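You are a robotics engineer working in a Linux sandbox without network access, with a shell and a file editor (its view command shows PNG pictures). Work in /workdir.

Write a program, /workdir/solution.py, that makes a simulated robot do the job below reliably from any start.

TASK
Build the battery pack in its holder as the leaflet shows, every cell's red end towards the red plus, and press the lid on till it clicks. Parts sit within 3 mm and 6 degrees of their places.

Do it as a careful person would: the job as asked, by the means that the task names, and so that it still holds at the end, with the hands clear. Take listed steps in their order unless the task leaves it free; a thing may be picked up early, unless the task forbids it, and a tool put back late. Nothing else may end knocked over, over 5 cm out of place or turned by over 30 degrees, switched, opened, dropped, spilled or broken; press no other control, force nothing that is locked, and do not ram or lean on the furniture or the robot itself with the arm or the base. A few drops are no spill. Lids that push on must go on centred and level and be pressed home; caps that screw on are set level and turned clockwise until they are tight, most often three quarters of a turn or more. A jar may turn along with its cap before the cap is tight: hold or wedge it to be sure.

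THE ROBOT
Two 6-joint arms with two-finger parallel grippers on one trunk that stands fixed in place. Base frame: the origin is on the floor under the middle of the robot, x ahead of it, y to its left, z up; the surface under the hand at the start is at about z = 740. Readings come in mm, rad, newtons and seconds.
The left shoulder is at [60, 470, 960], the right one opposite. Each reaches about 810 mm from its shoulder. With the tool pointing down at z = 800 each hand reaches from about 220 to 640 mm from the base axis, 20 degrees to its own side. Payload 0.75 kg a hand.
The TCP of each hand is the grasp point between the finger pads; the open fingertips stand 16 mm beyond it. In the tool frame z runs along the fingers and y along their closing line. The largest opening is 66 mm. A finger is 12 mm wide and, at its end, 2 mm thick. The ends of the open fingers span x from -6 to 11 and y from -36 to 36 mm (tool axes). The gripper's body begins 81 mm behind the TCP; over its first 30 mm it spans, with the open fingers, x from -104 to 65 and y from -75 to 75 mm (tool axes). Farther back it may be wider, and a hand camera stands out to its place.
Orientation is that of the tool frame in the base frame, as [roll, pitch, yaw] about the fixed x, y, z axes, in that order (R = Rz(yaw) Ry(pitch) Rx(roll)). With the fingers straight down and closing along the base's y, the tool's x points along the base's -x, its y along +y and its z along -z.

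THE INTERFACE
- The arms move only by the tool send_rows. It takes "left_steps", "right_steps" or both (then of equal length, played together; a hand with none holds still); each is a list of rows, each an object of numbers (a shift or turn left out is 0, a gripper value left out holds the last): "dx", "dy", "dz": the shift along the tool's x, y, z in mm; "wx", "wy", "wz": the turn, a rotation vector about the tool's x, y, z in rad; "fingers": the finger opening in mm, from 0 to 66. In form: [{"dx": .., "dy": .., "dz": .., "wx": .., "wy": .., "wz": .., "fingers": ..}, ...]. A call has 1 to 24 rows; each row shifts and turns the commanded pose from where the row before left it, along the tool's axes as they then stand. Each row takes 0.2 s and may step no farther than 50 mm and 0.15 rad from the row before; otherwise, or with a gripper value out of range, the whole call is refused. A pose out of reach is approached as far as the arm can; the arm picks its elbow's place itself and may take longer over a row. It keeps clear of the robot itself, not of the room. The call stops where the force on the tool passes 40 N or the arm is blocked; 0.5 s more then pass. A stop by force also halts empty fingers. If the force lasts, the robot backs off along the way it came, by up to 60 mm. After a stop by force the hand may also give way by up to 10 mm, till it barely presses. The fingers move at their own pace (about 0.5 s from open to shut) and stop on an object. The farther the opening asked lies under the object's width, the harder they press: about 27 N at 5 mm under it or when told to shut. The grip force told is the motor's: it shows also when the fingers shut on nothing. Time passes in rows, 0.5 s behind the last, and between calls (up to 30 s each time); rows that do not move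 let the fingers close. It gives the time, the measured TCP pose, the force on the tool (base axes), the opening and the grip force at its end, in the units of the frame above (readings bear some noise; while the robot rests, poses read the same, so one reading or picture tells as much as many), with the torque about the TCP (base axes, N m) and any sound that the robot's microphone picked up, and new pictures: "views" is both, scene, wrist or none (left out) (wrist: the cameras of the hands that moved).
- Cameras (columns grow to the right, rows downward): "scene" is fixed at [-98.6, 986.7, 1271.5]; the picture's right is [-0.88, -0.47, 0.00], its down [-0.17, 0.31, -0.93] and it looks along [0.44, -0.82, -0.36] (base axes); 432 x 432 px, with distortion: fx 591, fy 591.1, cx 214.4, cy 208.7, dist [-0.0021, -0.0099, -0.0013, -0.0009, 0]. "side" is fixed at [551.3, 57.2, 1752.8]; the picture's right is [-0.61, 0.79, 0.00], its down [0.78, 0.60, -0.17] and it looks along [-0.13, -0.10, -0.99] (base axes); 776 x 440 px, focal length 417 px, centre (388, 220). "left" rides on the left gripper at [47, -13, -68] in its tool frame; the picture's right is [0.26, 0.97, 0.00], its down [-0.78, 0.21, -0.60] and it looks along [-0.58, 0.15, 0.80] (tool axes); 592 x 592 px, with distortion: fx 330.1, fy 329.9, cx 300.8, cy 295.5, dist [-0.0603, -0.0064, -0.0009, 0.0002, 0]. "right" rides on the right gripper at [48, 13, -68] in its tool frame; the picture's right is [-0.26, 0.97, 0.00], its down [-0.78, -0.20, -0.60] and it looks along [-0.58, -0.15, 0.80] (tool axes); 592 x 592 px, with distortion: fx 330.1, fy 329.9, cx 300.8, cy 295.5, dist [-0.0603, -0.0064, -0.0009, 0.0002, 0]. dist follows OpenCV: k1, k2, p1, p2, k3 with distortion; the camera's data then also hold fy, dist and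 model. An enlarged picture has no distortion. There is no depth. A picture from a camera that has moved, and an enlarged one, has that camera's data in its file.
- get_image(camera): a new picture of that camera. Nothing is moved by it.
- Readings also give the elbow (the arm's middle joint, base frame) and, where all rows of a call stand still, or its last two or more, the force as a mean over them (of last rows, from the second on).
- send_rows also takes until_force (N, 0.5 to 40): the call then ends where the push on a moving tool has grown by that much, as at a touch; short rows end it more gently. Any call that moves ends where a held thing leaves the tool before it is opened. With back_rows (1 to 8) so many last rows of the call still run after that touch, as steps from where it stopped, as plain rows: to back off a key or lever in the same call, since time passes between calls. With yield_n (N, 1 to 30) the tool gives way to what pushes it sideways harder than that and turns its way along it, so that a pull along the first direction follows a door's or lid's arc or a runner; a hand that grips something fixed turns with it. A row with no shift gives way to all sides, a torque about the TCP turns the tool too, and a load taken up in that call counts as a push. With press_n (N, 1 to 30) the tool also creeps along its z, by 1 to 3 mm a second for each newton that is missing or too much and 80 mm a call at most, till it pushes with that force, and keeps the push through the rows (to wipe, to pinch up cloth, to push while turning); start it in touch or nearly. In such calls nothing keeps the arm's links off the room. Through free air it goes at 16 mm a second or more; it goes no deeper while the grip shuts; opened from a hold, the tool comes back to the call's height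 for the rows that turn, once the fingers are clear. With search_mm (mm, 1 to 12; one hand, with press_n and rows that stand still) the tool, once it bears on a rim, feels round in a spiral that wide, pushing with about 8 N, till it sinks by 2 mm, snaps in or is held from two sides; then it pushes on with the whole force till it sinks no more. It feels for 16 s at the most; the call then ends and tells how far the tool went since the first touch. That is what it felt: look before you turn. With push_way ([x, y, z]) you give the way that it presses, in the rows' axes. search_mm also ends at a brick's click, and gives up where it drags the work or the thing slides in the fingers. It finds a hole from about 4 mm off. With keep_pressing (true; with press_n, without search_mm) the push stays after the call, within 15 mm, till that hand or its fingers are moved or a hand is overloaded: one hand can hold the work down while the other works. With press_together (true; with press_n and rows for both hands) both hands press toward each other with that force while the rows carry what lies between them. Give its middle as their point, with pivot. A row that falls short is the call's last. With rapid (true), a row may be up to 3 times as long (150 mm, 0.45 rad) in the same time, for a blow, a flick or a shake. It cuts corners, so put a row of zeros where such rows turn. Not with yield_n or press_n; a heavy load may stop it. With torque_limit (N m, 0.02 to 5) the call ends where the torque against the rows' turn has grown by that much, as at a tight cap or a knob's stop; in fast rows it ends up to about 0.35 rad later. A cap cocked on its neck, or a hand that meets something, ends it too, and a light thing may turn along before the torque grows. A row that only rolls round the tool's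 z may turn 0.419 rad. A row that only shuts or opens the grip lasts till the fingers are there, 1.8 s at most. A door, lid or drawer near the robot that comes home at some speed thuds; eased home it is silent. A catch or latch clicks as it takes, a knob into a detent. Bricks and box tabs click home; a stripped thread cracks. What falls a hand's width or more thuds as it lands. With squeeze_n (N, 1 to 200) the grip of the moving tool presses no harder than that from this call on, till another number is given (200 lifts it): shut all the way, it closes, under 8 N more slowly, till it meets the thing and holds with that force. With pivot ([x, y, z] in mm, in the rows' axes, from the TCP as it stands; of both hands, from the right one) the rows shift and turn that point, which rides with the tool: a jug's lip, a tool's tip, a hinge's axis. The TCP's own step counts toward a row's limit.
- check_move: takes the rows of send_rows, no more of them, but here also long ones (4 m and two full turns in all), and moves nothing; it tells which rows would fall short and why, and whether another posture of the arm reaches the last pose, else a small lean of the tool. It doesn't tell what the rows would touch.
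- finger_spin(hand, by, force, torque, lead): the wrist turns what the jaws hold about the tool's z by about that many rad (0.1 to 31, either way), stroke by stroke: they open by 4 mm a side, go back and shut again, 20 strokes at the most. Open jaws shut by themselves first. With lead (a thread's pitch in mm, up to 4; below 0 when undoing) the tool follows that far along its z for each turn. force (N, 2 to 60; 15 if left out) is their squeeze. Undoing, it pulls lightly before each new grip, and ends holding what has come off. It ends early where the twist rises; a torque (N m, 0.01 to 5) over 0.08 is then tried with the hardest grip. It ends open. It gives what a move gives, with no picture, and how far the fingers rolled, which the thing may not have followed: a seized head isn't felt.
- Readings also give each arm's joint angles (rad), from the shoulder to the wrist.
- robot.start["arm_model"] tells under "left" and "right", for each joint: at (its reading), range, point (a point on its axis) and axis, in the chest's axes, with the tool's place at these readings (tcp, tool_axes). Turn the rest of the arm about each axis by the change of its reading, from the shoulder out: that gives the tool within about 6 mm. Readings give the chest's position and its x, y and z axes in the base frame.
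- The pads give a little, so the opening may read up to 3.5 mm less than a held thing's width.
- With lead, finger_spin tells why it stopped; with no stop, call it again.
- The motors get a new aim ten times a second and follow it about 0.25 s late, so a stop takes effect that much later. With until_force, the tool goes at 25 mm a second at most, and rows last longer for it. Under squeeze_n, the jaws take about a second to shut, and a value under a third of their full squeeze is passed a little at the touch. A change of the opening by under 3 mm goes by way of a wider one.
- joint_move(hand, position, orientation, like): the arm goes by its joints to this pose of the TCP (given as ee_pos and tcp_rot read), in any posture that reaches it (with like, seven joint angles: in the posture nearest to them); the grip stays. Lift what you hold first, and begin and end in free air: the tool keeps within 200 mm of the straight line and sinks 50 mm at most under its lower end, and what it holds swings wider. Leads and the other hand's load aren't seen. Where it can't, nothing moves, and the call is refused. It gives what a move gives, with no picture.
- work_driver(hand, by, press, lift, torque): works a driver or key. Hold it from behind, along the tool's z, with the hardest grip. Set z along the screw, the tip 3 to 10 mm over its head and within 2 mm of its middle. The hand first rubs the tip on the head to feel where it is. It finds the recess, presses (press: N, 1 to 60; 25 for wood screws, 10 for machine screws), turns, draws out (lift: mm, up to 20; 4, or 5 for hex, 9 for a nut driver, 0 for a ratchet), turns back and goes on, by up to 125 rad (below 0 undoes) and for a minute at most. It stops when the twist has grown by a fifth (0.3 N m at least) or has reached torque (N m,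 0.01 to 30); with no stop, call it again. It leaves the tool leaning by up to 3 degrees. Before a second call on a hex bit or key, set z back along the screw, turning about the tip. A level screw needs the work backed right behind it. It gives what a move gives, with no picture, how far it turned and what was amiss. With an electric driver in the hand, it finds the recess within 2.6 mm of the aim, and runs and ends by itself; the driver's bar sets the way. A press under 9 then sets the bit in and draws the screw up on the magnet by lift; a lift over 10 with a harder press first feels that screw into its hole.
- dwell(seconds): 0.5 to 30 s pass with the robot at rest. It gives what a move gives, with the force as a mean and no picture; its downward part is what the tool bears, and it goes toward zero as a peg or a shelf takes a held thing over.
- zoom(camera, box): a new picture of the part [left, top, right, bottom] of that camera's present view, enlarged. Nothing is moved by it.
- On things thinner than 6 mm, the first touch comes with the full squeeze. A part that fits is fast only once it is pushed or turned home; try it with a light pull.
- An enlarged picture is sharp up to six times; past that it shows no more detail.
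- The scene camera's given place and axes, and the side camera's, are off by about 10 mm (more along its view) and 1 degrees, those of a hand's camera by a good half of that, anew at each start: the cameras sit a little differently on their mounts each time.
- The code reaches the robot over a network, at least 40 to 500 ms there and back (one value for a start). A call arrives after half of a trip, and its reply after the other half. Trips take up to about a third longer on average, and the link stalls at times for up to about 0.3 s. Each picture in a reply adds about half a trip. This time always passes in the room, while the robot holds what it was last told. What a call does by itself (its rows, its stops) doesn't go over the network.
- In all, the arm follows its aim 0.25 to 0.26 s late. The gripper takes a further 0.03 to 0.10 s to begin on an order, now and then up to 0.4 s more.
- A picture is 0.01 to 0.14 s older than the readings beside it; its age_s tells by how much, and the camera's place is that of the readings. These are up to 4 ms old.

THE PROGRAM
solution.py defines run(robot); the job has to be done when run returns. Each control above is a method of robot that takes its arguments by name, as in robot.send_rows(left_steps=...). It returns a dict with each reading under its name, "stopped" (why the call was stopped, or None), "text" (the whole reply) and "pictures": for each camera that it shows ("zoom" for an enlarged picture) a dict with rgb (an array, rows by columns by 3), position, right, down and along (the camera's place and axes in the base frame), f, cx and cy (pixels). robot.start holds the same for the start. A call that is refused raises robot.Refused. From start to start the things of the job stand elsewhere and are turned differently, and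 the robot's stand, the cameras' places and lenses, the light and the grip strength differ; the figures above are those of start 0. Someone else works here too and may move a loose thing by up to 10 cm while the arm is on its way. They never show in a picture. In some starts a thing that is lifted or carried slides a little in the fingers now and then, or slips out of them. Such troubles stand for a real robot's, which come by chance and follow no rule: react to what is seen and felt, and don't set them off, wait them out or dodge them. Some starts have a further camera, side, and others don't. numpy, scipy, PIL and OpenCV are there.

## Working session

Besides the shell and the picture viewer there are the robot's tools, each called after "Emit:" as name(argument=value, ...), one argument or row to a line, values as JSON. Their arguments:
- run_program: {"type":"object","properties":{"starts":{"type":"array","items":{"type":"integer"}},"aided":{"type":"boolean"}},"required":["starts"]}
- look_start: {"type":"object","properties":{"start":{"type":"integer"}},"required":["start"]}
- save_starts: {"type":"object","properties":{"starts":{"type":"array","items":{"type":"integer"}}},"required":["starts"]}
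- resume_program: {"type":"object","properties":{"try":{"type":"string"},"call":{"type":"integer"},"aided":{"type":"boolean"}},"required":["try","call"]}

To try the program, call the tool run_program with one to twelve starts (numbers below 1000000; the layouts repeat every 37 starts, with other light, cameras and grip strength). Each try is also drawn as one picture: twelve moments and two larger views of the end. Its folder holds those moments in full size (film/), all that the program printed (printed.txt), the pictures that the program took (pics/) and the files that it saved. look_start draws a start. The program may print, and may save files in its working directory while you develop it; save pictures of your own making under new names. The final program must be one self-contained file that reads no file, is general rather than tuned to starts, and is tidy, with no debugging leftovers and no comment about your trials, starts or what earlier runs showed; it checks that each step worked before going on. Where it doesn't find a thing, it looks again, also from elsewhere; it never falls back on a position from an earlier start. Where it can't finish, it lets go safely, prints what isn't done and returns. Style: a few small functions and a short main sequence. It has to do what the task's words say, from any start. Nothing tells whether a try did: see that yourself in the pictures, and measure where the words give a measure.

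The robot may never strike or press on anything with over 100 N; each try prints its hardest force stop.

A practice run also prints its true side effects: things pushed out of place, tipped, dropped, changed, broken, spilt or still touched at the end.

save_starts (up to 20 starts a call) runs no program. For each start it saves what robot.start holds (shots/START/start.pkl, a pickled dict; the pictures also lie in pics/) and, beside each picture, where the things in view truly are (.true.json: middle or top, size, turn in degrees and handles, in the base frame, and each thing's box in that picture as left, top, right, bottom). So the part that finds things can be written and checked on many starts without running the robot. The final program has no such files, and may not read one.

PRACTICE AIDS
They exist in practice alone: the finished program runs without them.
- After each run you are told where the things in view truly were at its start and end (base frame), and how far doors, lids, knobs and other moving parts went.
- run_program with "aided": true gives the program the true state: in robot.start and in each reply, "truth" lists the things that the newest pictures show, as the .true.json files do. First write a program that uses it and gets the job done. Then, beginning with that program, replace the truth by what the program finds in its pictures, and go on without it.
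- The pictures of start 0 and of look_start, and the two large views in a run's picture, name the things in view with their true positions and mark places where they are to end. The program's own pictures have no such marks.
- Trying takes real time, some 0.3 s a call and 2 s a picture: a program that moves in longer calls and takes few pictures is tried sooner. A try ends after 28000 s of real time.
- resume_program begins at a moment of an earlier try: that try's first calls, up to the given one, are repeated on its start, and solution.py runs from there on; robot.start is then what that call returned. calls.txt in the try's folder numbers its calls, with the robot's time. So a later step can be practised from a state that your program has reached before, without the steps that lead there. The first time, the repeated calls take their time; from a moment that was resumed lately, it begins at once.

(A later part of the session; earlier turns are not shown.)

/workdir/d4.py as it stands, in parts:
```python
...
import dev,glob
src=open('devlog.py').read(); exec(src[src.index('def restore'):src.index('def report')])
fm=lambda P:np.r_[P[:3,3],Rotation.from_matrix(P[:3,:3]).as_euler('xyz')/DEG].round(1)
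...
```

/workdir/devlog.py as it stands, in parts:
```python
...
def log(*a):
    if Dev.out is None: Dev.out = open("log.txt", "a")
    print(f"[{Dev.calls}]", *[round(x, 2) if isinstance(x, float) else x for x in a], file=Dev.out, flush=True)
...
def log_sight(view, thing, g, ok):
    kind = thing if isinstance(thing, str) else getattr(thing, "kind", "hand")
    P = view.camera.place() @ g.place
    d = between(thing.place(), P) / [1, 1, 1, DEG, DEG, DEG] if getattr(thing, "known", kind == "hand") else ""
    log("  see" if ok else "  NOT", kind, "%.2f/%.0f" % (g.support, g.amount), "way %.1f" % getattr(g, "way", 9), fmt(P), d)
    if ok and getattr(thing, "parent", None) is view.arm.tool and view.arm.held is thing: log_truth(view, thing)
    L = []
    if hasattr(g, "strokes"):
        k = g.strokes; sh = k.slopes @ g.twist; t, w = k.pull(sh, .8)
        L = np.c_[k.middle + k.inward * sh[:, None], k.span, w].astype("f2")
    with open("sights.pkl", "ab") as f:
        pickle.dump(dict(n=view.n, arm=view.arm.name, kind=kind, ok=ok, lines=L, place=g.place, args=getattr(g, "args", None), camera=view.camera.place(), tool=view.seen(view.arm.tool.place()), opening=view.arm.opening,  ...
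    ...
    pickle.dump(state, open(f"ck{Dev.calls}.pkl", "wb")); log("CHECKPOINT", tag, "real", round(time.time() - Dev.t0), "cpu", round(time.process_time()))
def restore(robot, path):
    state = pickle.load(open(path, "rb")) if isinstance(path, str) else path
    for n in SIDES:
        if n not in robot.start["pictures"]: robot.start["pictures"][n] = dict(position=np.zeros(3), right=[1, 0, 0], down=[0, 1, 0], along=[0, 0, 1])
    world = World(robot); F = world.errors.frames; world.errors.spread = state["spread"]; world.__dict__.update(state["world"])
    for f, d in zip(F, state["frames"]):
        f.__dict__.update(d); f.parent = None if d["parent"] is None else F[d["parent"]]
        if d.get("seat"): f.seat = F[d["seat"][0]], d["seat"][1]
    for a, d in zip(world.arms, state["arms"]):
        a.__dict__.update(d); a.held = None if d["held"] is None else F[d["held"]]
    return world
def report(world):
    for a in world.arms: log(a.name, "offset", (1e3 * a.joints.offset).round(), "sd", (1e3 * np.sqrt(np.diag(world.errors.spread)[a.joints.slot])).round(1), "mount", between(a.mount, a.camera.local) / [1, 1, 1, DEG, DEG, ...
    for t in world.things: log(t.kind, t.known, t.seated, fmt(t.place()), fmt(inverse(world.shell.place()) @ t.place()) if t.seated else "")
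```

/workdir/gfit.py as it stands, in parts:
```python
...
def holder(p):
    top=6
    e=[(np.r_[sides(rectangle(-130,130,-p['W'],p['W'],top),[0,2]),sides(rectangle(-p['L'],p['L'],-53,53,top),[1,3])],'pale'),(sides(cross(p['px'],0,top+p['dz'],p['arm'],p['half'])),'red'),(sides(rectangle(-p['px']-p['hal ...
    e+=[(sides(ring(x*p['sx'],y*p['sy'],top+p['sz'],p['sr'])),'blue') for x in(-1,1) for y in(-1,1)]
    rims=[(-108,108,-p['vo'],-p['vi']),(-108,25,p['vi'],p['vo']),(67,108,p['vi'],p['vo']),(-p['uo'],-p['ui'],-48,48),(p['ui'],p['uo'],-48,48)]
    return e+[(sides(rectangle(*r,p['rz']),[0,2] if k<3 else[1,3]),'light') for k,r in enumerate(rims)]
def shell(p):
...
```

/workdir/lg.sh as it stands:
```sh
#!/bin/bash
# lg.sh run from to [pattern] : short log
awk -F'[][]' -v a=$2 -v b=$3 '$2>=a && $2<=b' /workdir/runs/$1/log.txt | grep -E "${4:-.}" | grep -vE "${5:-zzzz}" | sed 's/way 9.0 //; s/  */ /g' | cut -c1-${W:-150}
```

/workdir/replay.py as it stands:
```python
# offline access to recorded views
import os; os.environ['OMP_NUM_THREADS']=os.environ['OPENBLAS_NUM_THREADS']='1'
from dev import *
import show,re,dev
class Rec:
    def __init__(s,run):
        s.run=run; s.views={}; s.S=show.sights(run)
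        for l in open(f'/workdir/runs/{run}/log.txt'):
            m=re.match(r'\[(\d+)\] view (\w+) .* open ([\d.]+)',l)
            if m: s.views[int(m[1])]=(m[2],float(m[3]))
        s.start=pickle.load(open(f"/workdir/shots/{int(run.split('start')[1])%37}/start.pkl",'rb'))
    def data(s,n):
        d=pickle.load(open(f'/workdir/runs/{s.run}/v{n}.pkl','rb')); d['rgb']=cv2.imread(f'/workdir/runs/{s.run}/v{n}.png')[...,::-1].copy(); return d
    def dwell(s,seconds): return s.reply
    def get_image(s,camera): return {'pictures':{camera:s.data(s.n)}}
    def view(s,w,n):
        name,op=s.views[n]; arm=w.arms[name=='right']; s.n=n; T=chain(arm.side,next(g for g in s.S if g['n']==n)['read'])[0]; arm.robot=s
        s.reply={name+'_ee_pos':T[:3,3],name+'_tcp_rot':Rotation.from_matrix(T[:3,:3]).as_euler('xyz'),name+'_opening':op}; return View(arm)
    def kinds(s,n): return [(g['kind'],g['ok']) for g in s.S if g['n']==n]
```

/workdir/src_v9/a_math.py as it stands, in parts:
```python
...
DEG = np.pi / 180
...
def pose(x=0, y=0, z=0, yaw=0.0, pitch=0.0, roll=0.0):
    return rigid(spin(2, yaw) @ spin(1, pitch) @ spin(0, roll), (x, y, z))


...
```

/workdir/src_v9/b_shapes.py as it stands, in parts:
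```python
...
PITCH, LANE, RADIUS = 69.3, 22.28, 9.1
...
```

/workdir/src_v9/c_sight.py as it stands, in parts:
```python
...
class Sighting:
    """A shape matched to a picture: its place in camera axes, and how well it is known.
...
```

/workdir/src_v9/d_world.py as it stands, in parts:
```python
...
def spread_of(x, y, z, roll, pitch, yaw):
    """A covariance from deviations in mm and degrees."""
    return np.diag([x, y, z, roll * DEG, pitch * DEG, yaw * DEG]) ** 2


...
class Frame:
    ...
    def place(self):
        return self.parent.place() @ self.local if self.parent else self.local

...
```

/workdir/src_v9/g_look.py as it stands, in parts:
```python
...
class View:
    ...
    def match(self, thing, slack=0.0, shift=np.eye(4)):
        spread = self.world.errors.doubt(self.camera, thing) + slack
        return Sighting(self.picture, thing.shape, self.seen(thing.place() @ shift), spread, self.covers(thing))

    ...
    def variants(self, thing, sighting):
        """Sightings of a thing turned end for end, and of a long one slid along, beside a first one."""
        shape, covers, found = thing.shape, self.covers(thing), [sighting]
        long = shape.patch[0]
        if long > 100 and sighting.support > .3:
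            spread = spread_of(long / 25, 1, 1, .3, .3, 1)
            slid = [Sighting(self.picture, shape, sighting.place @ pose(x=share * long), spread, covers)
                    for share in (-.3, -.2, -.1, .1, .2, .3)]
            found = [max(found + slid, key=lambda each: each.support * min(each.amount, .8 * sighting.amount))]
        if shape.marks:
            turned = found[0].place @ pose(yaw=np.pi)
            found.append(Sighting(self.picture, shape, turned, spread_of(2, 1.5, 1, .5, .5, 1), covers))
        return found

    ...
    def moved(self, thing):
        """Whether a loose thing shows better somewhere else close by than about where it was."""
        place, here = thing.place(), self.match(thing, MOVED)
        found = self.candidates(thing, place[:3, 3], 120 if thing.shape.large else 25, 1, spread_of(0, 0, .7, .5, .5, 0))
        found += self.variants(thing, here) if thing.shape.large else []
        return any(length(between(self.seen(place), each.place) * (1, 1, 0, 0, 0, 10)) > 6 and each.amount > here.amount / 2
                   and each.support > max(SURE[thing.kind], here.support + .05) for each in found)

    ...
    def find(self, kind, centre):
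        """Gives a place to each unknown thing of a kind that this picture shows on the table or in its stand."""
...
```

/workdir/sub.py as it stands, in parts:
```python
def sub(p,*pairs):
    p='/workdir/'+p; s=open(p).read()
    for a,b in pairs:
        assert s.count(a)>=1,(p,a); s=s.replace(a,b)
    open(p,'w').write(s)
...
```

```bash
cd /workdir && cat > d7.py <<'E'
import re,glob
for run in sorted(glob.glob('runs/03[012]_start*')):
    L=open(run+'/log.txt').read().split('\n')
    sur=None; hov=[]; hand=[]; seat=[]; st=0
    for l in L:
        m=re.match(r'\[(\d+)\]\s+(see|NOT) shell ([\d.]+)/(\d+)',l)
        if 'PLAN shell' in l: st=1
        if 'grasp shell' in l: st=2
        if 'CHECKPOINT shell' in l: break
        if re.match(r'\[\d+\] down ',l): st=3
        if m:
            s=m[3][1:]+('' if m[2]=='see' else '!')+'/'+m[4]
            if st==0 and m[2]=='see': sur=s
            elif st==1: hov.append(s)
            elif st==2: hand.append(s)
            elif st==3: seat.append(s)
    print(run[5:],'S',sur,'H',*hov[:3],'| I',*hand[:3],'| T',*seat[:3])
E
python d7.py; W=140 ./lg.sh 032_start211 0 200 "shell" | head -50
```

```text
030_start111 S .74/308 H .56/535 | I .68/291 .63/291 .63/290 | T .58/534 .58/534
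030_start117 S .64/298 H .68/519 | I .65/324 .64/324 .67/324 | T .73/536 .73/536
030_start122 S .58/336 H .60/441 | I .61/270 .57/271 .63/272 | T .64/432 .64/432
030_start127 S .53/295 H .66/434 | I .71/284 .61/284 .66/285 | T .66/451 .66/451
030_start128 S .63/293 H .58/431 | I .64/309 .62/308 .64/308 | T .66/426 .66/426
030_start129 S .69/304 H .57/424 | I .65/299 .64/297 .66/298 | T .59/424 .59/424
030_start131 S .66/285 H .73/423 | I .74/279 .72/280 .75/279 | T .75/435 .75/435
030_start137 S .70/270 H .71/478 | I .69/298 .71/298 .70/299 | T .78/505 .78/505
030_start138 S .67/294 H .69/440 | I .72/291 .67/292 .71/292 | T .71/292 .71/292 .72/453
030_start140 S .58/302 H .60/534 | I .62/315 .64/315 .63/315 | T .65/522 .65/522
030_start142 S .55/267 H .56/464 | I .59/308 .63/308 .66/308 | T .69/488 .69/488
030_start145 S .58/286 H .71/418 | I .72/286 .67/284 .70/286 | T .76/416 .76/416
031_start154 S .58/301 H .67/496 | I .68/319 .67/319 .68/319 | T .67/507 .67/507
031_start158 S .63/298 H .55/457 | I .58/312 .60/311 .63/311 | T .60/489 .60/489
031_start159 S .66/315 H .71/424 | I .73/276 .70/276 .71/276 | T .74/443 .74/443
031_start162 S .72/303 H .56/482 | I .62/292 .61/292 .62/293 | T .56/502 .56/502
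031_start165 S .58/296 H .61/429 | I .67/292 .65/292 .67/294 | T .67/292 .67/291 .67/432
031_start167 S .59/293 H .74/466 | I .75/321 .73/321 .74/321 | T .74/321 .78/523 .78/523
031_start169 S .70/298 H .57/458 | I .64/294 .60/294 .62/295 | T .62/291 .58/463 .58/463
031_start174 S .71/269 H .60/450 | I .62/274 .65/274 .65/274 | T .64/447 .64/447
031_start176 S .66/306 H .70/391 | I .71/287 .70/288 .68/288 | T .69/410 .69/410
031_start177 S .64/284 H .54/532 | I .58/266 .60/266 .62/266 | T .63/534 .63/534
031_start179 S .70/267 H .59/439 | I .62/283 .65/283 .65/282 | T .61/427 .61/427
031_start184 S .65/303 H .46/421 .37/547 | I .50/314 .52/314 .51/314 | T .45/316 .49/316 .51/319
032_start186 S .67/305 H .69/441 .69/531 | I .68/292 .70/294 .68/449 | T .75/545 .75/545
032_start187 S .61/273 H .75/553 | I .73/319 .72/319 .75/319 | T .74/553 .74/553
032_start190 S .74/305 H .57/508 | I .63/292 .62/292 .60/292 | T .63/544 .63/544
032_start194 S .67/284 H .76/405 | I .77/274 .74/273 .76/274 | T .79/427 .79/427
032_start195 S .65/292 H .62/459 | I .64/305 .65/305 .67/305 | T .67/305 .66/305 .64/478
032_start209 S .59/277 H .47/410 | I .48/277 .48/279 .43/279 | T .51/412 .51/412
032_start210 S .72/300 H .72/458 | I .73/310 .71/310 .71/310 | T .78/486 .78/486
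032_start211 S .47/267 H .36/453 | I .28!/260 .31!/257 .34!/257 | T .42/478 .42/478
032_start213 S .68/326 H .70/401 | I .70/252 .64/252 .66/252 | T .66/402 .66/402
032_start217 S .62/262 H .58/402 | I .61/241 .61/241 .61/241 | T .61/424 .61/424
032_start218 S .61/301 H .75/464 | I .73/283 .74/283 .74/283 | T .75/283 .73/480 .73/480
032_start221 S .53/298 H .72/364 .11!/219 .04!/220 | I .68/315 .68/315 .69/315 | T .68/472 .68/472
[77] NOT shell 0.09/240 way -1.0 (314.6 58.5 740.0 | -0.1 0.0 25.1) 
[77] NOT shell 0.06/163 way -1.0 (94.2 -157.5 739.7 | 0.1 0.1 50.7) 
[77] NOT shell 0.04/198 way -1.0 (111.8 10.7 740.1 | 0.0 -0.0 -103.9) 
[81] NOT shell 0.13/271 way -0.9 (459.6 283.4 739.4 | -0.1 -0.3 -84.4) 
[81] NOT shell 0.12/96 way -1.0 (586.9 192.0 740.0 | -0.0 0.1 -14.9) 
[81] NOT shell 0.05/218 way -1.0 (331.8 412.4 740.2 | -0.1 -0.1 -145.2) 
[84] see shell 0.47/267 way 1.0 (279.1 136.0 737.9 | -0.3 0.0 -82.9) 
[84] NOT shell 0.13/178 way -1.0 (128.6 357.4 740.8 | 0.1 0.1 89.9) 
[84] NOT shell 0.05/245 way -1.0 (195.9 416.2 740.9 | 0.1 -0.1 159.1) 
[157] shell True False (279.1 135.4 739.1 | -0.2 -0.0 -83.0) 
[157] PLAN shell 7.54 right at (279.1 135.4 739.1 | -0.2 -0.0 -83.0) grip (20.4 -9.5 21.1 | -9.0 27.7 -4.2) direct True
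[162] see shell 0.36/453 (278.9 136.6 741.4 | -0.3 0.2 -83.0) [-1.13 -0.03 2.33 -0.13 0.2 0.02]
[168] grasp shell 24.1 (21.0 -11.1 22.0 | 0.0 27.2 0.0) was (21.0 -11.4 21.8 | -9.7 26.9 -4.4)
[172] NOT shell 0.28/260 (275.5 134.4 771.7 | -7.2 0.2 -83.4) [ 0.1 0.76 -0.14 1.51 0.34 -0.44]
[175] NOT shell 0.31/257 (454.6 -10.9 770.4 | 1.2 0.6 -90.9) [ 0.15 0.76 -0.42 1.6 0.96 -0.54]
[178] NOT shell 0.34/257 (459.0 -9.9 765.2 | 2.1 1.0 -90.8) [ 0.14 0.85 -0.39 2.18 0.77 -0.56]
[186] NOT shell 0.22/255 (454.0 -10.5 764.7 | -0.1 -0.3 -90.1) [-1.17 -0.61 1.3 -0.03 -0.28 0.01]
[198] see shell 0.42/478 (459.3 -8.9 747.9 | -0.9 -0.1 -90.1) [-0.67 2.96 0.14 -0.88 -0.13 -0.03]
[198] rest shell True [-0.67 2.96 0.14 -0.88 -0.13 -0.03]
[198] see shell 0.42/478 (459.3 -8.9 747.9 | -0.9 -0.1 -90.1) [-0.67 2.96 0.14 -0.88 -0.13 -0.03]
[198] CHECKPOINT shell real 598 cpu 65
```

```bash
cd /workdir && cat src/c_sight.py
```

```text
# ---------------------------------------------------------------- pictures

BLOOM = .5


class Picture:
    """A hand camera's picture with its lens; points are in the camera's own axes."""

    def __init__(self, data):
        self.rgb = cv2.GaussianBlur(data["rgb"].astype("f4"), (0, 0), .6)
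        self.focal = np.array([data["f"], data.get("fy", data["f"])])
        self.centre = np.array([data["cx"], data["cy"]])
        self.lens = data.get("dist", np.zeros(5))
        self.size = np.array(self.rgb.shape[1::-1])

    def pixels(self, points):
        x, y = np.moveaxis(points[..., :2] / np.maximum(points[..., 2:], 1), -1, 0)
        k1, k2, p1, p2, k3 = self.lens
        r2 = np.minimum(x * x + y * y, 2.2)
        gain = 1 + r2 * (k1 + r2 * (k2 + r2 * k3))
        bent = np.stack([x * gain + 2 * p1 * x * y + p2 * (r2 + 2 * x * x),
                         y * gain + 2 * p2 * x * y + p1 * (r2 + 2 * y * y)], -1)
        return self.centre + self.focal * bent

    def shows(self, pixels, border=4):
        return ((pixels > border) & (pixels < self.size - border)).all(-1)

    def colours(self, pixels):
        flat = pixels.reshape(len(pixels), -1, 2).astype("f4")
        found = cv2.remap(self.rgb, flat, None, cv2.INTER_LINEAR, borderMode=cv2.BORDER_REPLICATE)
        return found.reshape(pixels.shape[:-1] + (3,))


def quality(rgb, look, at_edge=False):
    """How much a colour has of a look; a step of 1 is a plain edge. Tints bleed into the dark beside an edge."""
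    total = rgb.sum(-1) + 40
    red, green, blue = np.moveaxis(rgb, -1, 0) / (280 if at_edge and look in ("red", "green") else total)
    if look in ("light", "dark"):
        return np.log(total) * (5 if look == "light" else -5)
    if look == "beige":
        return 14 * (blue - red) - 5 * np.log(.8 * np.median(total) / total).clip(0)
    if look == "vivid":
        return 14 * np.maximum(green - red, red - green - .25).clip(-.03, .15)
    if look == "white":
        return 5 * np.log(rgb[..., 2] + 15)
    if look == "green":
        return 15 * (green - red).clip(.01)
    return 15 * {"red": red - green, "blue": blue - red, "gold": red - blue}[look]


def visible_edges(shape, place):
    """(start, end, look) of the edges that face a camera; the inside is to their left."""
    eye = inverse(place)[:3, 3]
    for edges, look in shape.edges:
        towards = eye - edges[:, 0]
        for start, end, _ in edges[(towards * edges[:, 2]).sum(1) > .12 * length(towards)]:
            yield start, end, look
    for corners, look in shape.outlines:
        seen = carry(place, corners)
        if seen[:, 2].min() > 5:
            hull = corners[ConvexHull(seen[:, :2] / seen[:, 2:]).vertices[::-1]]
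            for start, end in zip(hull, np.roll(hull, -1, 0)):
                yield start, end, look


def hidden(points, shape, place, margin):
    """Which points, given in camera axes, lie behind a shape."""
    back = inverse(place)
    eye, rays = back[:3, 3], points @ back[:3, :3].T
    behind = np.zeros(len(points), bool)
    for faces in shape.faces:
        slope = rays @ faces[:, :3].T + 1e-9
        meet = (margin - faces[:, 3] - faces[:, :3] @ eye) / slope
        enter = np.where(slope < 0, meet, 0).max(1)
        behind |= enter < np.where(slope > 0, meet, 1).min(1).clip(None, 1)
    return behind


class Strokes:
    """Short pieces of a shape's edges, with the colour steps found across each of them.

    The few pieces at the ends of a long part are worth more than those of its sides.
    """

    def __init__(self, picture, shape, place, covers, spread):
        pieces, looks = [np.zeros((0, 2, 3))], []
        step = max(5.0, length(place[:3, 3]) / 30)
        for start, end, look in visible_edges(shape, place):
            stops = np.linspace(start, end, int(length(end - start) / step) + 2)
            pieces.append(np.stack([stops[:-1], stops[1:]], 1))
            looks += [look] * (len(stops) - 1)
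        pieces = np.concatenate(pieces)
        seen = carry(place, pieces)
        ends = picture.pixels(seen)
        keep = picture.shows(ends).all(1) & (length(ends[:, 1] - ends[:, 0]) > 1.5)
        keep &= ~hidden(seen.mean(1), shape, place, -.3)
        for other, other_place, margin in covers:
            keep &= ~hidden(seen.reshape(-1, 3), other, other_place, margin).reshape(-1, 2).any(1)
        self.points, self.looks, ends = pieces[keep].mean(1), np.array(looks)[keep], ends[keep]
        self.span = ends[:, 1] - ends[:, 0]
        self.size = length(self.span).clip(None, 12) / 12
        run = abs(pieces[keep, 1] - pieces[keep, 0])
        crosswise = run[:, 0] < .5 * length(run)
        scarcity = self.size[~crosswise].sum() / (2 * self.size[crosswise].sum() + 1e-9)
        self.worth = self.size * np.where(crosswise, np.clip(scarcity, 1, 4), 1)
        self.inward = self.span[:, ::-1] * (1, -1) / length(self.span)[:, None]
        self.middle = picture.pixels(carry(place, self.points))
        moved = [picture.pixels(carry(place @ nudge(twist), self.points)) for twist in 1e-5 * np.eye(6)]
        self.slopes = np.c_[((moved - self.middle) * self.inward).sum(-1).T / 1e-5, np.ones(len(self.points))]
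        if len(self.points):
            doubt = np.sqrt(((self.slopes @ spread) * self.slopes).sum(1))
            self.find_steps(picture, np.clip(2.5 * np.quantile(doubt, .9) + 3, 4, 30))

    def find_steps(self, picture, reach, count=5):
        offsets = np.arange(-int(reach) - 2, int(reach) + 2.1, .5)
        line = self.middle[:, None] + np.linspace(-.35, .35, 5)[:, None] * self.span[:, None]
        grid = line[:, :, None] + offsets[:, None] * self.inward[:, None, None]
        profile = picture.colours(grid).mean(1)
        slope = length(np.gradient(profile, axis=1))
        before, here, after = slope[:, 2:-4], slope[:, 3:-3], slope[:, 4:-2]
        peak = (here > before) & (here >= after)
        where = offsets[3:-3] + .25 * (after - before) / np.maximum(2 * here - before - after, 1e-6)
        inner, outer = profile[:, 6:], profile[:, :-6]
        step = .3 * np.tanh(10 * length(inner - outer) / (length(inner + outer) + 40))
        for look in set(self.looks):
            rows = self.looks == look
            wanted = np.tanh(quality(inner[rows], look, True) - quality(outer[rows], look, True))
            step[rows] = np.maximum(step[rows], wanted)
        power = step * peak
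        best = np.argsort(-power, axis=1)[:, :count]
        self.steps, self.power = (np.take_along_axis(a, best, 1) for a in (where * peak, power))

    def pull(self, shifts, blur):
        """Where each stroke is drawn to, and how hard, when it stands at these shifts."""
        draw = self.power * np.exp(-.5 * ((self.steps - shifts[..., None]) / blur) ** 2) + 1e-9
        sharp = draw ** 2
        return (sharp * self.steps).sum(-1) / sharp.sum(-1), draw.max(-1)

    def settle(self, centre, spread, tries):
        """The twist that lays the strokes on colour steps best, from many beginnings."""
        root = np.linalg.cholesky(spread + 1e-12 * np.eye(7))
        slopes, base = self.slopes @ root, self.slopes @ centre
        guess = np.random.default_rng(0).normal(size=(tries, 7)) * (np.arange(tries) > 0)[:, None]
        shifts = (base + guess @ slopes.T) * (tries > 1)
        for blur in (3, 2.2, 1.6, 1.2, 1, .8, .8) if tries > 1 else (1, .8, .8):
            target, draw = self.pull(shifts, blur)
            weighted = (draw * self.worth / blur ** 2)[..., None] * slopes
            system = np.eye(7) + weighted.transpose(0, 2, 1) @ slopes
            guess = np.linalg.solve(system, weighted.transpose(0, 2, 1) @ (target - base)[..., None])[..., 0]
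            shifts = base + guess @ slopes.T
        score = self.pull(shifts, .8)[1] @ self.worth - .15 * (guess ** 2).sum(1)
        return centre + root @ guess[score.argmax()]


class Sighting:
    """A shape matched to a picture: its place in camera axes, and how well it is known.

    Beside the six numbers of the place, a seventh lets all edges lie a little inward or outward.
    """

    def __init__(self, picture, shape, place, spread, covers):
        spread = block_diag(spread, BLOOM ** 2)
        expected, window, self.support, self.amount = place, spread, 0.0, 0.0
        for tries in (120, 1, 1):
            self.place = place
            strokes = Strokes(picture, shape, place, covers, window)
            if strokes.size.sum() < 1.5:
                return
            twist = strokes.settle(np.r_[between(place, expected), 0], spread, tries)
            place, window = place @ nudge(twist[:6]), 0 * spread
        target, draw = strokes.pull(strokes.slopes @ twist, .8)
        self.amount = strokes.size.sum()
        self.support = draw @ strokes.worth / strokes.worth.sum()
        weighted = (draw * strokes.size / .8 ** 2)[:, None] * strokes.slopes
        firmness, drive = weighted.T @ strokes.slopes, weighted.T @ target
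        shared = firmness[:6, 6] / (firmness[6, 6] + BLOOM ** -2)
        self.firmness, self.drive = firmness[:6, :6] - np.outer(shared, firmness[6, :6]), drive[:6] - shared * drive[6]
        self.strokes, self.twist = strokes, twist


def roughness(picture, points, covers):
    """How strongly the brightness changes between rows of points; not a number where most are out of sight."""
    pixels = picture.pixels(points)
    free = picture.shows(pixels)
    for shape, place, margin in covers:
        free &= ~hidden(points.reshape(-1, 3), shape, place, margin + 2).reshape(free.shape)
    steps = abs(np.diff(quality(picture.colours(pixels), "light"), axis=0))[free[1:] & free[:-1]]
    return np.quantile(steps, .7) + .01 if steps.size > .4 * free.size else np.nan


def right_way_round(picture, shape, place, covers):
    """From -1 to 1: whether a shape's red marks or its print show where they should, not at the other end."""
    points, look = shape.marks
    ends = [carry(place, points * flip) for flip in ((1, 1, 1), (-1, -1, 1))]
    if look == "print":
        ours, theirs = (roughness(picture, end, covers) for end in ends)
        return np.nan_to_num((ours - theirs) / (ours + theirs))
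    here, there = map(picture.pixels, ends)
    both = picture.shows(here) & picture.shows(there)
    if both.any():
        ours, theirs = (quality(picture.colours(pixels[None, both]), look).mean() for pixels in (here, there))
        return np.tanh(2 * (ours - max(theirs, 1.5)))
    for pixels, hint in ((here, .2), (there, -.2)):
        if picture.shows(pixels).all():
            return hint * np.sign(quality(picture.colours(pixels[None]), look).mean() - 1.5)
    return 0.0


def right_colours(picture, kind, place):
    """Whether a thin part has its own colour on top, and the brown of stand or table on both sides."""
    lines = np.array([[(x, y, 9) for x in np.linspace(-25, 25, 15)] for y in (0, -14, 14)])
    colours = np.median(picture.colours(picture.pixels(carry(place, lines))), 1)
    return (quality(colours[0], "green") > 1) == (kind == "board") and quality(colours[1:], "gold").min() > .35


def plan_view(picture, camera, centre, reach, grain, covers):
    """A level square around a point as seen from above, and where it is really in view."""
    steps = np.arange(-int(reach / grain), int(reach / grain) + 1) * grain
    x, y = np.meshgrid(steps, steps)
    points = carry(inverse(camera), np.stack([x, y, 0 * x], -1) + centre)
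    pixels = picture.pixels(points)
    coarse = points[::4, ::4]
    covered = np.zeros(coarse.shape[:2], bool)
    for shape, place, margin in covers:
        covered |= hidden(coarse.reshape(-1, 3), shape, place, margin).reshape(covered.shape)
    free = cv2.resize((~covered).astype("u1"), x.shape, interpolation=cv2.INTER_NEAREST) > 0
    return picture.colours(pixels), free & picture.shows(pixels) & (points[..., 2] > 30)


def patches(picture, camera, patch, centre, reach, covers, count):
    """Level poses, the best first, where a rectangle of this look stands out near a point."""
    long, wide, height, look = patch
    grain = max(1, wide / 30)
    rgb, free = plan_view(picture, camera, np.add(centre, (0, 0, height)), reach + long / 2, grain, covers)
    if free.sum() < 2 * long * wide / grain ** 2:
        return []
    values = np.zeros(free.shape, "f4")
    values[free] = quality(rgb[free], look)
    values[free] -= np.median(values[free])
    third, width, strip = (2 * int(v / grain / 2) + 1 for v in (long / 3, wide, max(3, wide / 4)))
    aside, beyond = (width + strip) // 2 + 1, (3 * third + strip) // 2 + 2
    middle, hits = (len(free) - 1) / 2, []
    for yaw in np.linspace(0, np.pi, int(np.pi * long / max(4.5, wide / 2)), endpoint=False):
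        turn = cv2.getRotationMatrix2D((middle, middle), yaw / DEG, 1)
        turned = cv2.warpAffine(values, turn, free.shape)
        inside, flank, end = (cv2.blur(turned, size) for size in ((third, width), (third, strip), (strip, width)))
        flanks = np.roll(flank, aside, 0), np.roll(flank, -aside, 0)
        inside -= .25 * (flanks[0] + flanks[1]) + .5 * np.maximum(*flanks)
        score = np.minimum(inside, np.minimum(np.roll(inside, third, 1), np.roll(inside, -third, 1)))
        end -= .5 * (np.roll(flank, aside, 0) + np.roll(flank, -aside, 0))
        score += .3 * inside - .3 * np.maximum(np.roll(end, beyond, 1), np.roll(end, -beyond, 1)).clip(0)
        for _ in range(count):
            _, best, _, (column, row) = cv2.minMaxLoc(score)
            cv2.rectangle(score, (column - 2 * third, row - aside), (column + 2 * third, row + aside), -9, -1)
            shift = spin(2, yaw) @ ((column - middle) * grain, (row - middle) * grain, 0)
            if best > .3 and length(shift) < reach:
                hits.append((best, pose(*(centre + shift), yaw)))
    kept = []
    for _, hit in sorted(hits, key=lambda hit: -hit[0]):
        apart = [abs(carry(inverse(other), hit[:3, 3])[:2]) / (long, max(wide, 12)) for other in kept]
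        if len(kept) < count and all(gap.max() > .6 for gap in apart):
            kept.append(hit)
    return kept
```

```bash
cd /workdir && cat > e2.py <<'E'
from sub import *
sub('src/g_look.py',
('''        """Sightings of a thing turned end for end, and of a long one slid along, beside a first one."""
        shape, covers, found = thing.shape, self.covers(thing), [sighting]
        long = shape.patch[0]
        if long > 100 and sighting.support > .3:
            spread = spread_of(long / 25, 1, 1, .3, .3, 1)
            slid = [Sighting(self.picture, shape, sighting.place @ pose(x=share * long), spread, covers)
                    for share in (-.3, -.2, -.1, .1, .2, .3)]
            found = [max(found + slid, key=lambda each: each.support * min(each.amount, .8 * sighting.amount))]
''','''        """The best of a sighting and of those slid off it, as lanes and bays look alike; and that one turned round."""
        shape, covers, found = thing.shape, self.covers(thing), [sighting]
        long = shape.patch[0]
        across = [pose(y=side * LANE) for side in (-1, 1) if thing.kind == "shell"]
        along = [pose(x=share * long) for share in (-.3, -.2, -.1, .1, .2, .3)]
        for shifts in (across, along) if long > 100 and sighting.support > .3 else ():
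            spread = spread_of(long / 25, 1, 1, .3, .3, 1)
            slid = [Sighting(self.picture, shape, found[0].place @ shift, spread, covers) for shift in shifts]
            found = [max(found + slid, key=lambda each: each.support * min(each.amount, .8 * sighting.amount))]
'''))
E
python e2.py; cat dev.py | head -20; cat > d8.py <<'E'
from replay import *
import dev,glob
src=open('devlog.py').read(); exec(src[src.index('def restore'):src.index('def report')])
fm=lambda P:np.r_[P[:3,3],Rotation.from_matrix(P[:3,:3]).as_euler('xyz')/DEG].round(1)
dev.fmt=fm; dev.log=lambda *a:None
dev.log_sight=lambda v,t,g,ok:print('  ',ok,'%.2f/%.0f'%(g.support,g.amount),getattr(g,'way',None),fm(v.camera.place()@g.place))
name='032_start211'; r=Rec(name)
w=restore(r,f'runs/{name}/ck157.pkl'); v=r.view(w,162); print(v.moved(w.shell))
w.shell.known=False; r.view(w,84).find('shell',w.holder.place()[:3,3]+(-190,250,0)); print(fm(w.shell.place()))
E
python d8.py
```

```text
import glob,pickle,sys,time
log=log_move=log_view=log_sight=lambda *a:None
for f in sorted(glob.glob('/workdir/src/*.py')): exec(compile(open(f).read(),f,'exec'))
from mont import mont
np.set_printoptions(precision=2,suppress=True,linewidth=170)
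def draw(pic,S,s=2,gain=1.3,crop=True,pad=25):
    im=cv2.resize(np.clip(pic.rgb[...,::-1]*gain,0,255).astype('u1'),None,fx=s,fy=s,interpolation=cv2.INTER_CUBIC);B=[]
    for g in S:
        if g is None or not hasattr(g,'strokes'): continue
        k=g.strokes;sh=k.slopes@g.twist;t,d=k.pull(sh,.8)
        for m,sp,n,h,w in zip(k.middle,k.span,k.inward,sh,d):
            a,b=[(((m+n*h+e*sp)+.5)*s-.5)*8 for e in(-.3,.3)];B.append(a/8)
            cv2.line(im,tuple(int(x) for x in a),tuple(int(x) for x in b),(0,255,0) if w>.5 else (0,255,255) if w>.2 else (0,0,255),1,cv2.LINE_AA,3)
    if crop and B:
        lo=np.maximum(np.min(B,0)-pad*s,0).astype(int);hi=(np.max(B,0)+pad*s).astype(int);im=im[lo[1]:hi[1],lo[0]:hi[0]]
    return im
True
   True 0.75/214 0.99960375 [301.1 138.4 738.9  -0.5  -0.2 -83. ]
   False 0.12/190 -0.9919978 [128.6 342.5 740.4  -0.1   0.  -90.2]
   False 0.08/243 -0.95352554 [ 338.7  228.9  739.9   -0.    -0.  -141.7]
[301.4 138.1 739.4  -0.3  -0.1 -83. ]
```

```bash
cd /workdir && for s in 186 190; do echo == $s; grep -nE "CHECKPOINT|SETBACK|LOST|PLAN|rest cell|INSPECT" runs/032_start$s/log.txt | cut -d: -f2- | sed 's/  */ /g; s/real.*//; s/grip (.*) direct/d/' | awk '/SETBACK/{f=1} f' | cut -c1-105 | head -64; done
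```

```text
== 186
[801] SETBACK the cell is not in the hand
[806] rest cell False [ 0.12 0.33 0.01 0.01 0. -0.05]
[809] rest cell False [ 0.02 -0.19 -0. -0.01 -0. -0.01]
[815] rest cell False [0.77 1.03 0.02 0. 0.04 0.08]
[818] rest cell False [-0.17 0.63 0.03 -0.01 0. -0.08]
[823] rest cell False [ -3.89 -1.19 9.11 0.1 -18.29 -1.85]
[823] LOST cell (566.2 40.7 760.2 | -0.1 0.0 -90.0)
[914] PLAN cell 20.14 right at (549.8 -272.0 755.0 | 0.0 0.0 -92.2) d False
[951] rest cell False [0. 0. 0. 0. 0. 0.]
[954] rest cell False [ 0.19 0.94 0.03 0.01 0.01 -0.02]
[960] rest cell False [ 0.28 -0.09 0.01 -0. 0. -0.02]
[963] rest cell False [ 0.15 -0.25 0. -0.01 -0. 0.04]
[969] rest cell False [ 0.29 0.42 0.02 -0.02 0.02 -0.07]
[969] LOST cell (566.3 40.7 760.2 | -0.1 0.0 -90.0)
[1062] PLAN cell 4.35 left at (396.7 -47.0 749.3 | -0.1 1.5 -100.2) d True
[1107] rest cell False [-0.52 -0.36 4.79 -0.18 -4.26 -0.01]
[1110] rest cell False [-1.56 -0.56 5.31 -1.17 -5.23 -0.11]
[1116] rest cell False [ 1.1 -2.12 9.17 3.32 -0.74 -0.06]
[1119] rest cell False [ 1.24 -1.93 5.8 1.1 11.55 1.58]
[1124] rest cell False [-1.46 -1.23 5.63 -0.15 -7.2 -0.72]
[1124] LOST cell (566.3 40.7 760.2 | -0.1 0.0 -90.0)
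[1124] PLAN cell 5.72 left at (566.0 41.2 764.9 | -0.2 -4.2 -90.0) d True
[1141] SETBACK the fingers closed on more than the cell
[1146] rest cell False [ 0.64 -0.3 5.01 0.72 8.81 0.29]
[1149] rest cell False [-1.27 -0.53 5.82 0.58 4.68 0.25]
[1155] rest cell False [ 1.55 -1.9 7.05 1.41 -1.03 -0.12]
[1158] rest cell False [ 1.43 -1.76 5.55 0.73 11.3 2.06]
[1163] rest cell False [-1.06 -1.11 6. 0.39 -8.23 -0.86]
[1163] LOST cell (566.5 40.1 760.2 | -0.1 0.0 -90.0)
[1163] PLAN cell 10.53 left at (565.9 41.3 766.0 | 0.5 4.7 -89.7) d True
[1179] SETBACK the fingers closed on more than the cell
[1184] rest cell True [-2.27 -0.04 2.28 0.16 0.59 0.31]
[1184] CHECKPOINT cell 
[1184] PLAN cell 12.17 left at (567.1 39.9 760.1 | -0.1 0.0 -90.0) d True
[1189] LOST cell (567.1 39.9 760.1 | -0.1 0.0 -90.0)
[1189] SETBACK the cell is no longer where it was
[1195] PLAN cell 9.83 right at (553.8 -188.3 755.0 | 0.0 0.0 -92.4) d True
[1268] rest cell True [ 0.72 -0.88 0.08 0.05 0.46 -0.08]
[1268] CHECKPOINT cell 
[1268] PLAN cell 4.46 left at (564.7 40.2 770.2 | 0.2 -1.5 -90.2) d True
[1292] LOST cell (568.8 40.4 811.3 | 10.7 1.6 -89.6)
[1292] SETBACK the cell is not in the hand
[1298] PLAN cell 7.07 left at (563.8 38.9 772.7 | -0.9 -0.0 -89.8) d True
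[1318] SETBACK the fingers did not get down
[1321] PLAN cell 9.18 left at (566.9 38.9 766.9 | -1.7 -0.8 -89.8) d True
[1337] SETBACK the fingers closed on more than the cell
[1340] PLAN cell 8.68 left at (566.1 46.1 764.3 | -0.6 0.2 -89.7) d True
[1361] SETBACK the fingers did not get down
[1364] PLAN cell 9.92 right at (588.1 -273.8 755.0 | 0.0 0.0 -92.2) d False
[1385] LOST cell (541.6 -204.5 801.3 | -0.3 -1.1 -94.5)
[1385] SETBACK the cell is not in the hand
[1391] PLAN cell 10.88 right at (586.9 -278.6 748.3 | -0.0 0.0 -93.0) d False
[1424] PLAN cell 3.67 left at (395.2 -49.7 748.6 | 0.0 1.9 -100.0) d True
[1467] rest cell True [ 0.32 0.1 0.01 -0.02 -0. 0.15]
[1467] CHECKPOINT cell 
[1467] PLAN cell 5.69 left at (566.8 41.0 762.6 | -2.0 1.1 -89.5) d True
[1484] SETBACK the fingers closed on more than the cell
[1487] PLAN cell 9.92 left at (566.9 40.7 762.3 | -2.0 1.2 -89.5) d True
[1504] SETBACK the fingers closed on more than the cell
[1507] PLAN cell 11.89 left at (567.5 40.9 761.9 | -2.0 1.4 -89.3) d True
[1528] SETBACK the fingers did not get down
[1531] PLAN cell 14.37 right at (626.5 -275.6 755.0 | -0.0 0.0 -92.1) d False
[1564] PLAN cell 7.44 right at (398.4 -72.5 749.1 | 0.0 1.0 -80.1) d True
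[1608] rest cell True [ 0.66 0.31 0.33 0.04 0.48 -0.67]
== 190
[839] SETBACK the cell is not in the hand
[844] rest cell False [ 1.33 7.64 9.53 0.21 -17.95 -0.02]
[847] rest cell False [-1.44 5.65 12.12 0.98 12.14 3.88]
[851] rest cell False [2.31 7.83 3.97 0.46 0.6 0.21]
[854] rest cell False [ 0.82 3.71 11.7 0.37 -7.11 -4.12]
[858] rest cell False [-0.11 -0.18 0.04 0.02 -0.02 0.08]
[858] LOST cell (550.4 109.7 760.1 | -0.5 0.0 -90.1)
[861] PLAN cell 3.75 left at (570.0 111.1 768.9 | 0.2 -1.0 -90.4) d True
[880] SETBACK the fingers closed on more than the cell
[883] PLAN cell 5.3 left at (572.1 110.6 764.1 | 0.3 -0.6 -90.0) d True
[921] rest cell True [ 0.16 -0.31 0.06 -0.01 0.08 0.09]
[921] CHECKPOINT cell 
[921] PLAN cell 9.84 right at (567.8 -260.1 755.0 | 0.0 0.0 -89.3) d False
[942] LOST cell (470.3 -114.5 806.1 | 0.4 -0.8 -96.8)
[942] SETBACK the cell is not in the hand
[951] PLAN cell 5.17 left at (566.6 37.9 769.8 | 0.8 -0.5 -90.4) d True
[970] SETBACK the fingers closed on more than the cell
[973] PLAN cell 9.68 left at (570.7 41.5 763.1 | 0.6 1.4 -89.9) d True
[988] SETBACK the fingers closed on more than the cell
[991] PLAN cell 10.82 left at (570.6 42.0 761.9 | 1.0 1.4 -89.8) d True
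[1010] SETBACK the fingers closed on more than the cell
[1013] PLAN cell 14.49 right at (606.0 -260.1 755.0 | -0.0 0.0 -87.6) d False
[1048] PLAN cell 8.16 right at (397.1 -76.0 749.4 | 0.1 0.6 -79.8) d True
[1089] rest cell True [ 1.23 0.51 0.27 -0.07 0.42 -0.01]
[1089] CHECKPOINT cell 
[1089] PLAN cell 10.5 right at (566.7 -175.7 755.0 | 0.0 0.0 90.5) d False
[1122] PLAN cell 3.46 right at (403.1 -73.7 749.0 | -0.1 0.9 -59.9) d True
[1177] rest cell True [ 0.01 0.22 0. -0.03 0.12 -0.06]
[1177] CHECKPOINT cell 
[1177] PLAN cell 11.78 right at (604.7 -175.4 755.0 | -0.0 0.0 90.4) d False
[1215] PLAN cell 3.27 left at (404.9 -75.0 749.1 | 0.0 1.4 -80.5) d True
[1253] rest cell True [-0.27 -0.34 -0.01 0.08 0.1 -0.26]
[1253] CHECKPOINT cell 
[1253] PLAN cell 13.48 right at (642.5 -175.1 755.0 | 0.0 0.0 -89.4) d False
[1287] PLAN cell 2.72 left at (402.0 0.2 749.4 | 0.1 0.5 -99.9) d True
[1339] rest cell True [-0.38 0.09 -0.02 0.04 0.04 0.02]
[1339] CHECKPOINT cell 
[1339] PLAN cell inf left at (572.1 40.4 761.2 | 1.0 1.1 -89.7) d True
[1339] LOST lid (735.6 411.2 740.2 | 0.5 -0.2 134.0)
[1339] LOST cell (572.1 40.4 761.2 | 1.0 1.1 -89.7)
[1339] SETBACK no cell was found within reach
[1348] PLAN cell 16.48 left at (569.5 39.1 771.6 | 1.1 0.1 -90.3) d True
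[1367] LOST cell (572.1 42.0 809.4 | 1.4 2.2 -90.4)
[1367] SETBACK the cell is not in the hand
[1373] PLAN cell 10.84 left at (568.5 41.0 775.2 | 1.4 -1.2 -90.6) d True
[1390] LOST cell (568.8 38.9 811.6 | 10.5 -2.7 -90.9)
[1390] SETBACK the cell is not in the hand
[1396] PLAN cell 39.02 left at (570.2 41.1 768.7 | 0.8 3.0 -89.7) d True
[1417] LOST cell (564.9 41.9 779.2 | 1.0 3.1 -90.3)
[1417] SETBACK the cell is not in the hand
[1429] PLAN cell 26.61 left at (568.1 50.2 771.4 | -0.0 -0.0 -90.1) d True
[1433] SETBACK the cell has moved
[1436] PLAN cell inf left at (570.1 43.0 764.7 | -0.7 1.3 -89.8) d True
[1436] LOST lid (735.4 411.2 740.9 | 1.5 -0.7 133.7)
[1436] LOST cell (570.1 43.0 764.7 | -0.7 1.3 -89.8)
[1436] SETBACK no cell was found within reach
```

```bash
cd /workdir && cat d5.py d6.py; python d5.py | cut -c1-170; python d6.py | cut -c1-150 | tail -40
```

```text
import glob,re,collections
tot=collections.Counter()
for f in sorted(glob.glob('runs/0[23]*_start*/log.txt')):
    L=open(f).read().split('\n'); g=None; sees=[]; n=0
    for i,l in enumerate(L):
        m=re.match(r'\[(\d+)\] grasp (\w+) ([\d.]+) (\(.*?\))',l)
        if m: g=m; sees=[]; tot[m[2]]+=1; n+=m[2]=='cell'
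        if g and 'TRUE '+g[2] in l: sees.append(re.sub(r'\s+',' ',L[i-1].split('[')[-1][:-1]))
        if 'left the tool' in l and g:
            print(f[5:-8],'#%d'%n,g[1],g[2],g[3],g[4],'at',l.split(']')[0][1:],re.search(r'row \d+ \((\w)',l)[0][:-2],'thud' in l,sees[-1:] )
print(tot)
import glob,re,collections,numpy as np
C=collections.Counter()
for f in sorted(glob.glob('runs/03*_start*/log.txt'))+sorted(glob.glob('runs/02[5-9]*_start*/log.txt')):
    L=open(f).read().split('\n'); g=None; out=[]
    for i,l in enumerate(L):
        m=re.match(r'\[(\d+)\] grasp (\w+) ([\d.]+) (\(.*?\))',l)
        if m: g=m; k=0; touched=False
        if g and re.match(r'\[\d+\] (down|above|table|press|SETBACK)',l): touched=True
        if g and not touched and 'TRUE '+g[2] in l:
            k+=1
            try: d=np.array(L[i-1].split('[')[-1][:-1].split(),float)
            except: continue
            C[g[2]]+=1
            if abs(d[2])>2.5 and k==1 or k>1 and (np.linalg.norm(d[:3])>1.2 or abs(d[4])>3): out.append('%s@%s#%d %s'%(g[2][:4],l.split(']')[0][1:],k,d[[0,2,4]].round(1)))
        if g and not touched and 'left the tool' in l: out.append('DROP '+g[2])
    if out: print(f[5:-8],'; '.join(out)[:420])
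print(C)
022_start59 #4 727 cell 17.2 (13.6 0.0 14.4 | 0.0 -35.5 180.0) at 730 row 2  False []
025_start109 #6 790 cell 14.3 (6.4 0.0 13.7 | 0.0 21.9 0.0) at 791 row 3  False []
025_start75 #3 1129 cell 17.2 (-0.1 0.0 12.6 | 0.0 13.8 0.0) at 1131 row 2  False []
025_start89 #0 113 shell 24.2 (8.1 -11.1 21.2 | 0.0 20.8 0.0) at 118 row 1  False [' 1.39 0.08 0.5 0.22 -0.09 0.05']
025_start89 #0 596 shell 24.2 (-19.2 -11.1 19.9 | 0.0 21.2 180.0) at 600 row 1  False []
025_start89 #6 1258 cell 17.1 (0.2 0.0 11.3 | 0.0 21.2 0.0) at 1260 row 1  False []
025_start98 #2 640 cell 17.2 (8.4 0.0 11.1 | 0.0 20.8 0.0) at 644 row 8  False ['-1.8 0.39 0.48 -0.2 0.58 0.08']
031_start162 #2 471 cell 17.0 (9.0 0.0 11.4 | 0.0 20.7 0.0) at 476 row 9  False ['-0.29 -0.02 1.47 -0.28 0.47 -0.25']
031_start174 #2 1718 cell 17.0 (11.4 0.0 12.2 | 0.0 28.4 0.0) at 1723 row 21  False ['0.18 0. 0.66 0.08 0.86 0.19']
031_start177 #10 864 cell 17.2 (5.0 0.0 12.4 | 0.0 7.1 0.0) at 869 row 8  False [' 0.62 -0.08 -0.02 0.03 0.17 -0.02']
032_start186 #4 796 cell 17.3 (-19.5 0.0 9.1 | 0.0 34.6 180.0) at 801 row 10  False [' 0.13 0.15 0.53 -0.02 0.51 0.12']
032_start186 #8 1290 cell 16.2 (-18.2 0.0 11.9 | 0.0 35.8 180.0) at 1291 row 4  False []
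032_start186 #9 1380 cell 17.1 (6.2 0.0 13.0 | 0.0 7.1 0.0) at 1385 row 8  False [' 0.15 0.09 0.3 0.24 -0.54 0.14']
032_start186 #19 1841 cell 15.8 (-22.2 0.0 10.6 | 0.0 35.5 180.0) at 1842 row 5  False []
032_start187 #11 944 cell 17.1 (5.8 0.0 12.5 | 0.0 6.9 0.0) at 947 row 2  False []
032_start190 #7 834 cell 16.9 (-9.9 0.0 11.7 | 0.0 28.4 180.0) at 839 row 13  True ['-0.03 0.08 0.47 -0.02 0.23 0.15']
032_start190 #9 937 cell 16.9 (5.9 0.0 13.0 | 0.0 6.5 0.0) at 942 row 8  False [' 0.72 0.16 0.37 0.02 -0.14 -0.25']
032_start190 #18 1365 cell 15.1 (-21.5 0.0 9.3 | 0.0 42.4 180.0) at 1366 row 4  False []
032_start190 #20 1415 cell 16.9 (-23.7 0.0 15.4 | 0.0 -42.6 0.0) at 1417 row 2  False []
Counter({'cell': 559, 'plate': 333, 'cutout': 85, 'connector': 73, 'shell': 68, 'lid': 68, 'board': 62})
030_start137 plat@243#2 [-0.7 -1.3  0.7]
030_start138 cell@596#2 [-0.6 -2.4 -1.6]; cell@757#2 [-1.5 -0.7 -0.3]; cell@918#2 [ 0.3 -1.7  3.3]
030_start145 plat@272#2 [-0.8 -0.9  1. ]
031_start162 DROP cell; cell@582#2 [-0.  -1.5 -2. ]
031_start169 cell@530#1 [-1.   2.7  2.4]; cell@885#2 [-2.1  2.5  0.6]
031_start174 cuto@1335#1 [ 1.6 -4.8 -4.2]; cuto@1338#2 [-0.6 -2.7 -5.4]; DROP cell
031_start177 cell@515#3 [ 0.4 -1.1 -3.3]; DROP cell
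032_start186 cuto@614#2 [2.4 0.9 0.8]; DROP cell; DROP cell; DROP cell; DROP cell; cell@1883#2 [ 1.1 -2.7 -0.3]; cell@2000#1 [-1.5 -6.8  3.6]
032_start187 cell@1085#2 [ 1.4  0.8 -0.3]
032_start190 DROP cell; DROP cell; DROP cell; DROP cell
032_start195 cell@785#3 [-1.   1.2 -0. ]
032_start211 plat@610#1 [-1.5  3.2  4.1]; plat@614#2 [ 1.8 -3.3 -3.4]; plat@828#2 [-0.6 -2.2  0.8]
032_start218 conn@510#2 [-0.4 -2.3 -0.2]
032_start221 cell@522#2 [-0.5 -1.7 -2.9]
025_start107 plat@283#2 [ 2.1  0.6 -0.6]
025_start109 DROP cell
025_start75 plat@730#2 [ 2.8 -2.4 -2.7]; boar@765#2 [-0.9 -1.5  1. ]; cuto@993#2 [-2.9 -0.5 -1.3]; DROP cell
025_start76 cell@919#3 [-0.6 -1.4  1.5]
025_start87 plat@675#1 [0.3 3.2 1.7]; plat@680#2 [ 0.9 -5.2 -2.8]; cuto@926#3 [ 2.7 -0.8  1.5]
025_start88 plat@206#2 [ 2.1  0.3 -0.4]; plat@248#2 [ 2.2  0.5 -0.4]; cell@570#2 [-0.1 -2.  -0.1]
025_start89 DROP shell; cell@1047#2 [-0.7 -4.  -4. ]; DROP cell
025_start97 plat@170#2 [ 2.1  0.7 -0.2]; plat@560#1 [-0.3 -4.  -2.7]
025_start98 DROP cell; cell@887#2 [ 0.  -2.7  0.5]; cell@955#3 [ 0.  -2.9  1.2]
Counter({'cell': 1125, 'plate': 700, 'cutout': 165, 'connector': 151, 'board': 147, 'shell': 146})
```

```bash
cd /workdir; W=150 ./lg.sh 032_start186 770 802 "PLAN|grasp|reach|view|TEXT" ; grep -h "grasp cell" runs/03*_start*/log.txt | awk '{print int($4+.5)}' | sort -n | uniq -c | tr '\n' ' '; grep -h "closed on more" runs/0[23]*_start*/log.txt | wc -l; grep -H "closed on more" runs/0[23]*_start*/log.txt | sed 's/runs.//; s/.log.txt//; s/SETBACK the fingers closed on more than the//' | tr '\n' ' ' | cut -c1-900
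```

```text
[772] view right tool (393.8 -24.8 778.3 | 179.9 -13.3 80.0) open 17.3
[782] view right tool (396.1 -24.7 791.1 | 179.9 -12.8 79.9) open 65.9
[782] PLAN cell 4.06 left at (397.7 -22.6 749.3 | -0.0 0.7 -99.8) grip (-19.9 0.0 10.3 | 0.0 35.0 180.0) direct True
[788] view left tool (404.7 -3.4 797.9 | -178.8 -34.0 -100.4) open 65.9
[795] reach [-0.13 -0.21 -0.48]
[796] grasp cell 17.3 (-19.5 0.0 9.1 | 0.0 34.6 180.0) was (-19.5 0.1 9.1 | 0.4 34.6 180.0)
[800] view left tool (401.8 -3.8 794.6 | 179.9 -34.2 -100.0) open 17.3
[801] TEXT ['stopped in row 10 (left hand): the held thing left the tool; the commanded pose is now the measured one']
[802] TEXT ['heard: thud, thud']
      1 0       1 15       3 16     322 17 28
022_start44:[678]  cell 022_start44:[718]  cell 022_start51:[775]  cell 022_start51:[790]  cell 022_start51:[827]  cell 022_start59:[820]  cell 022_start59:[841]  cell 022_start59:[907]  cell 022_start69:[896]  cell 022_start69:[969]  cell 022_start69:[991]  cell 025_start76:[579]  cell 025_start78:[453]  plate 025_start78:[531]  plate 025_start78:[611]  plate 025_start78:[690]  plate 025_start89:[285]  shell 025_start89:[316]  shell 031_start154:[377]  connector 032_start186:[1141]  cell 032_start186:[1179]  cell 032_start186:[1337]  cell 032_start186:[1484]  cell 032_start186:[1504]  cell 032_start190:[880]  cell 032_start190:[970]  cell 032_start190:[988]  cell 032_start190:[1010]  cell 
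```

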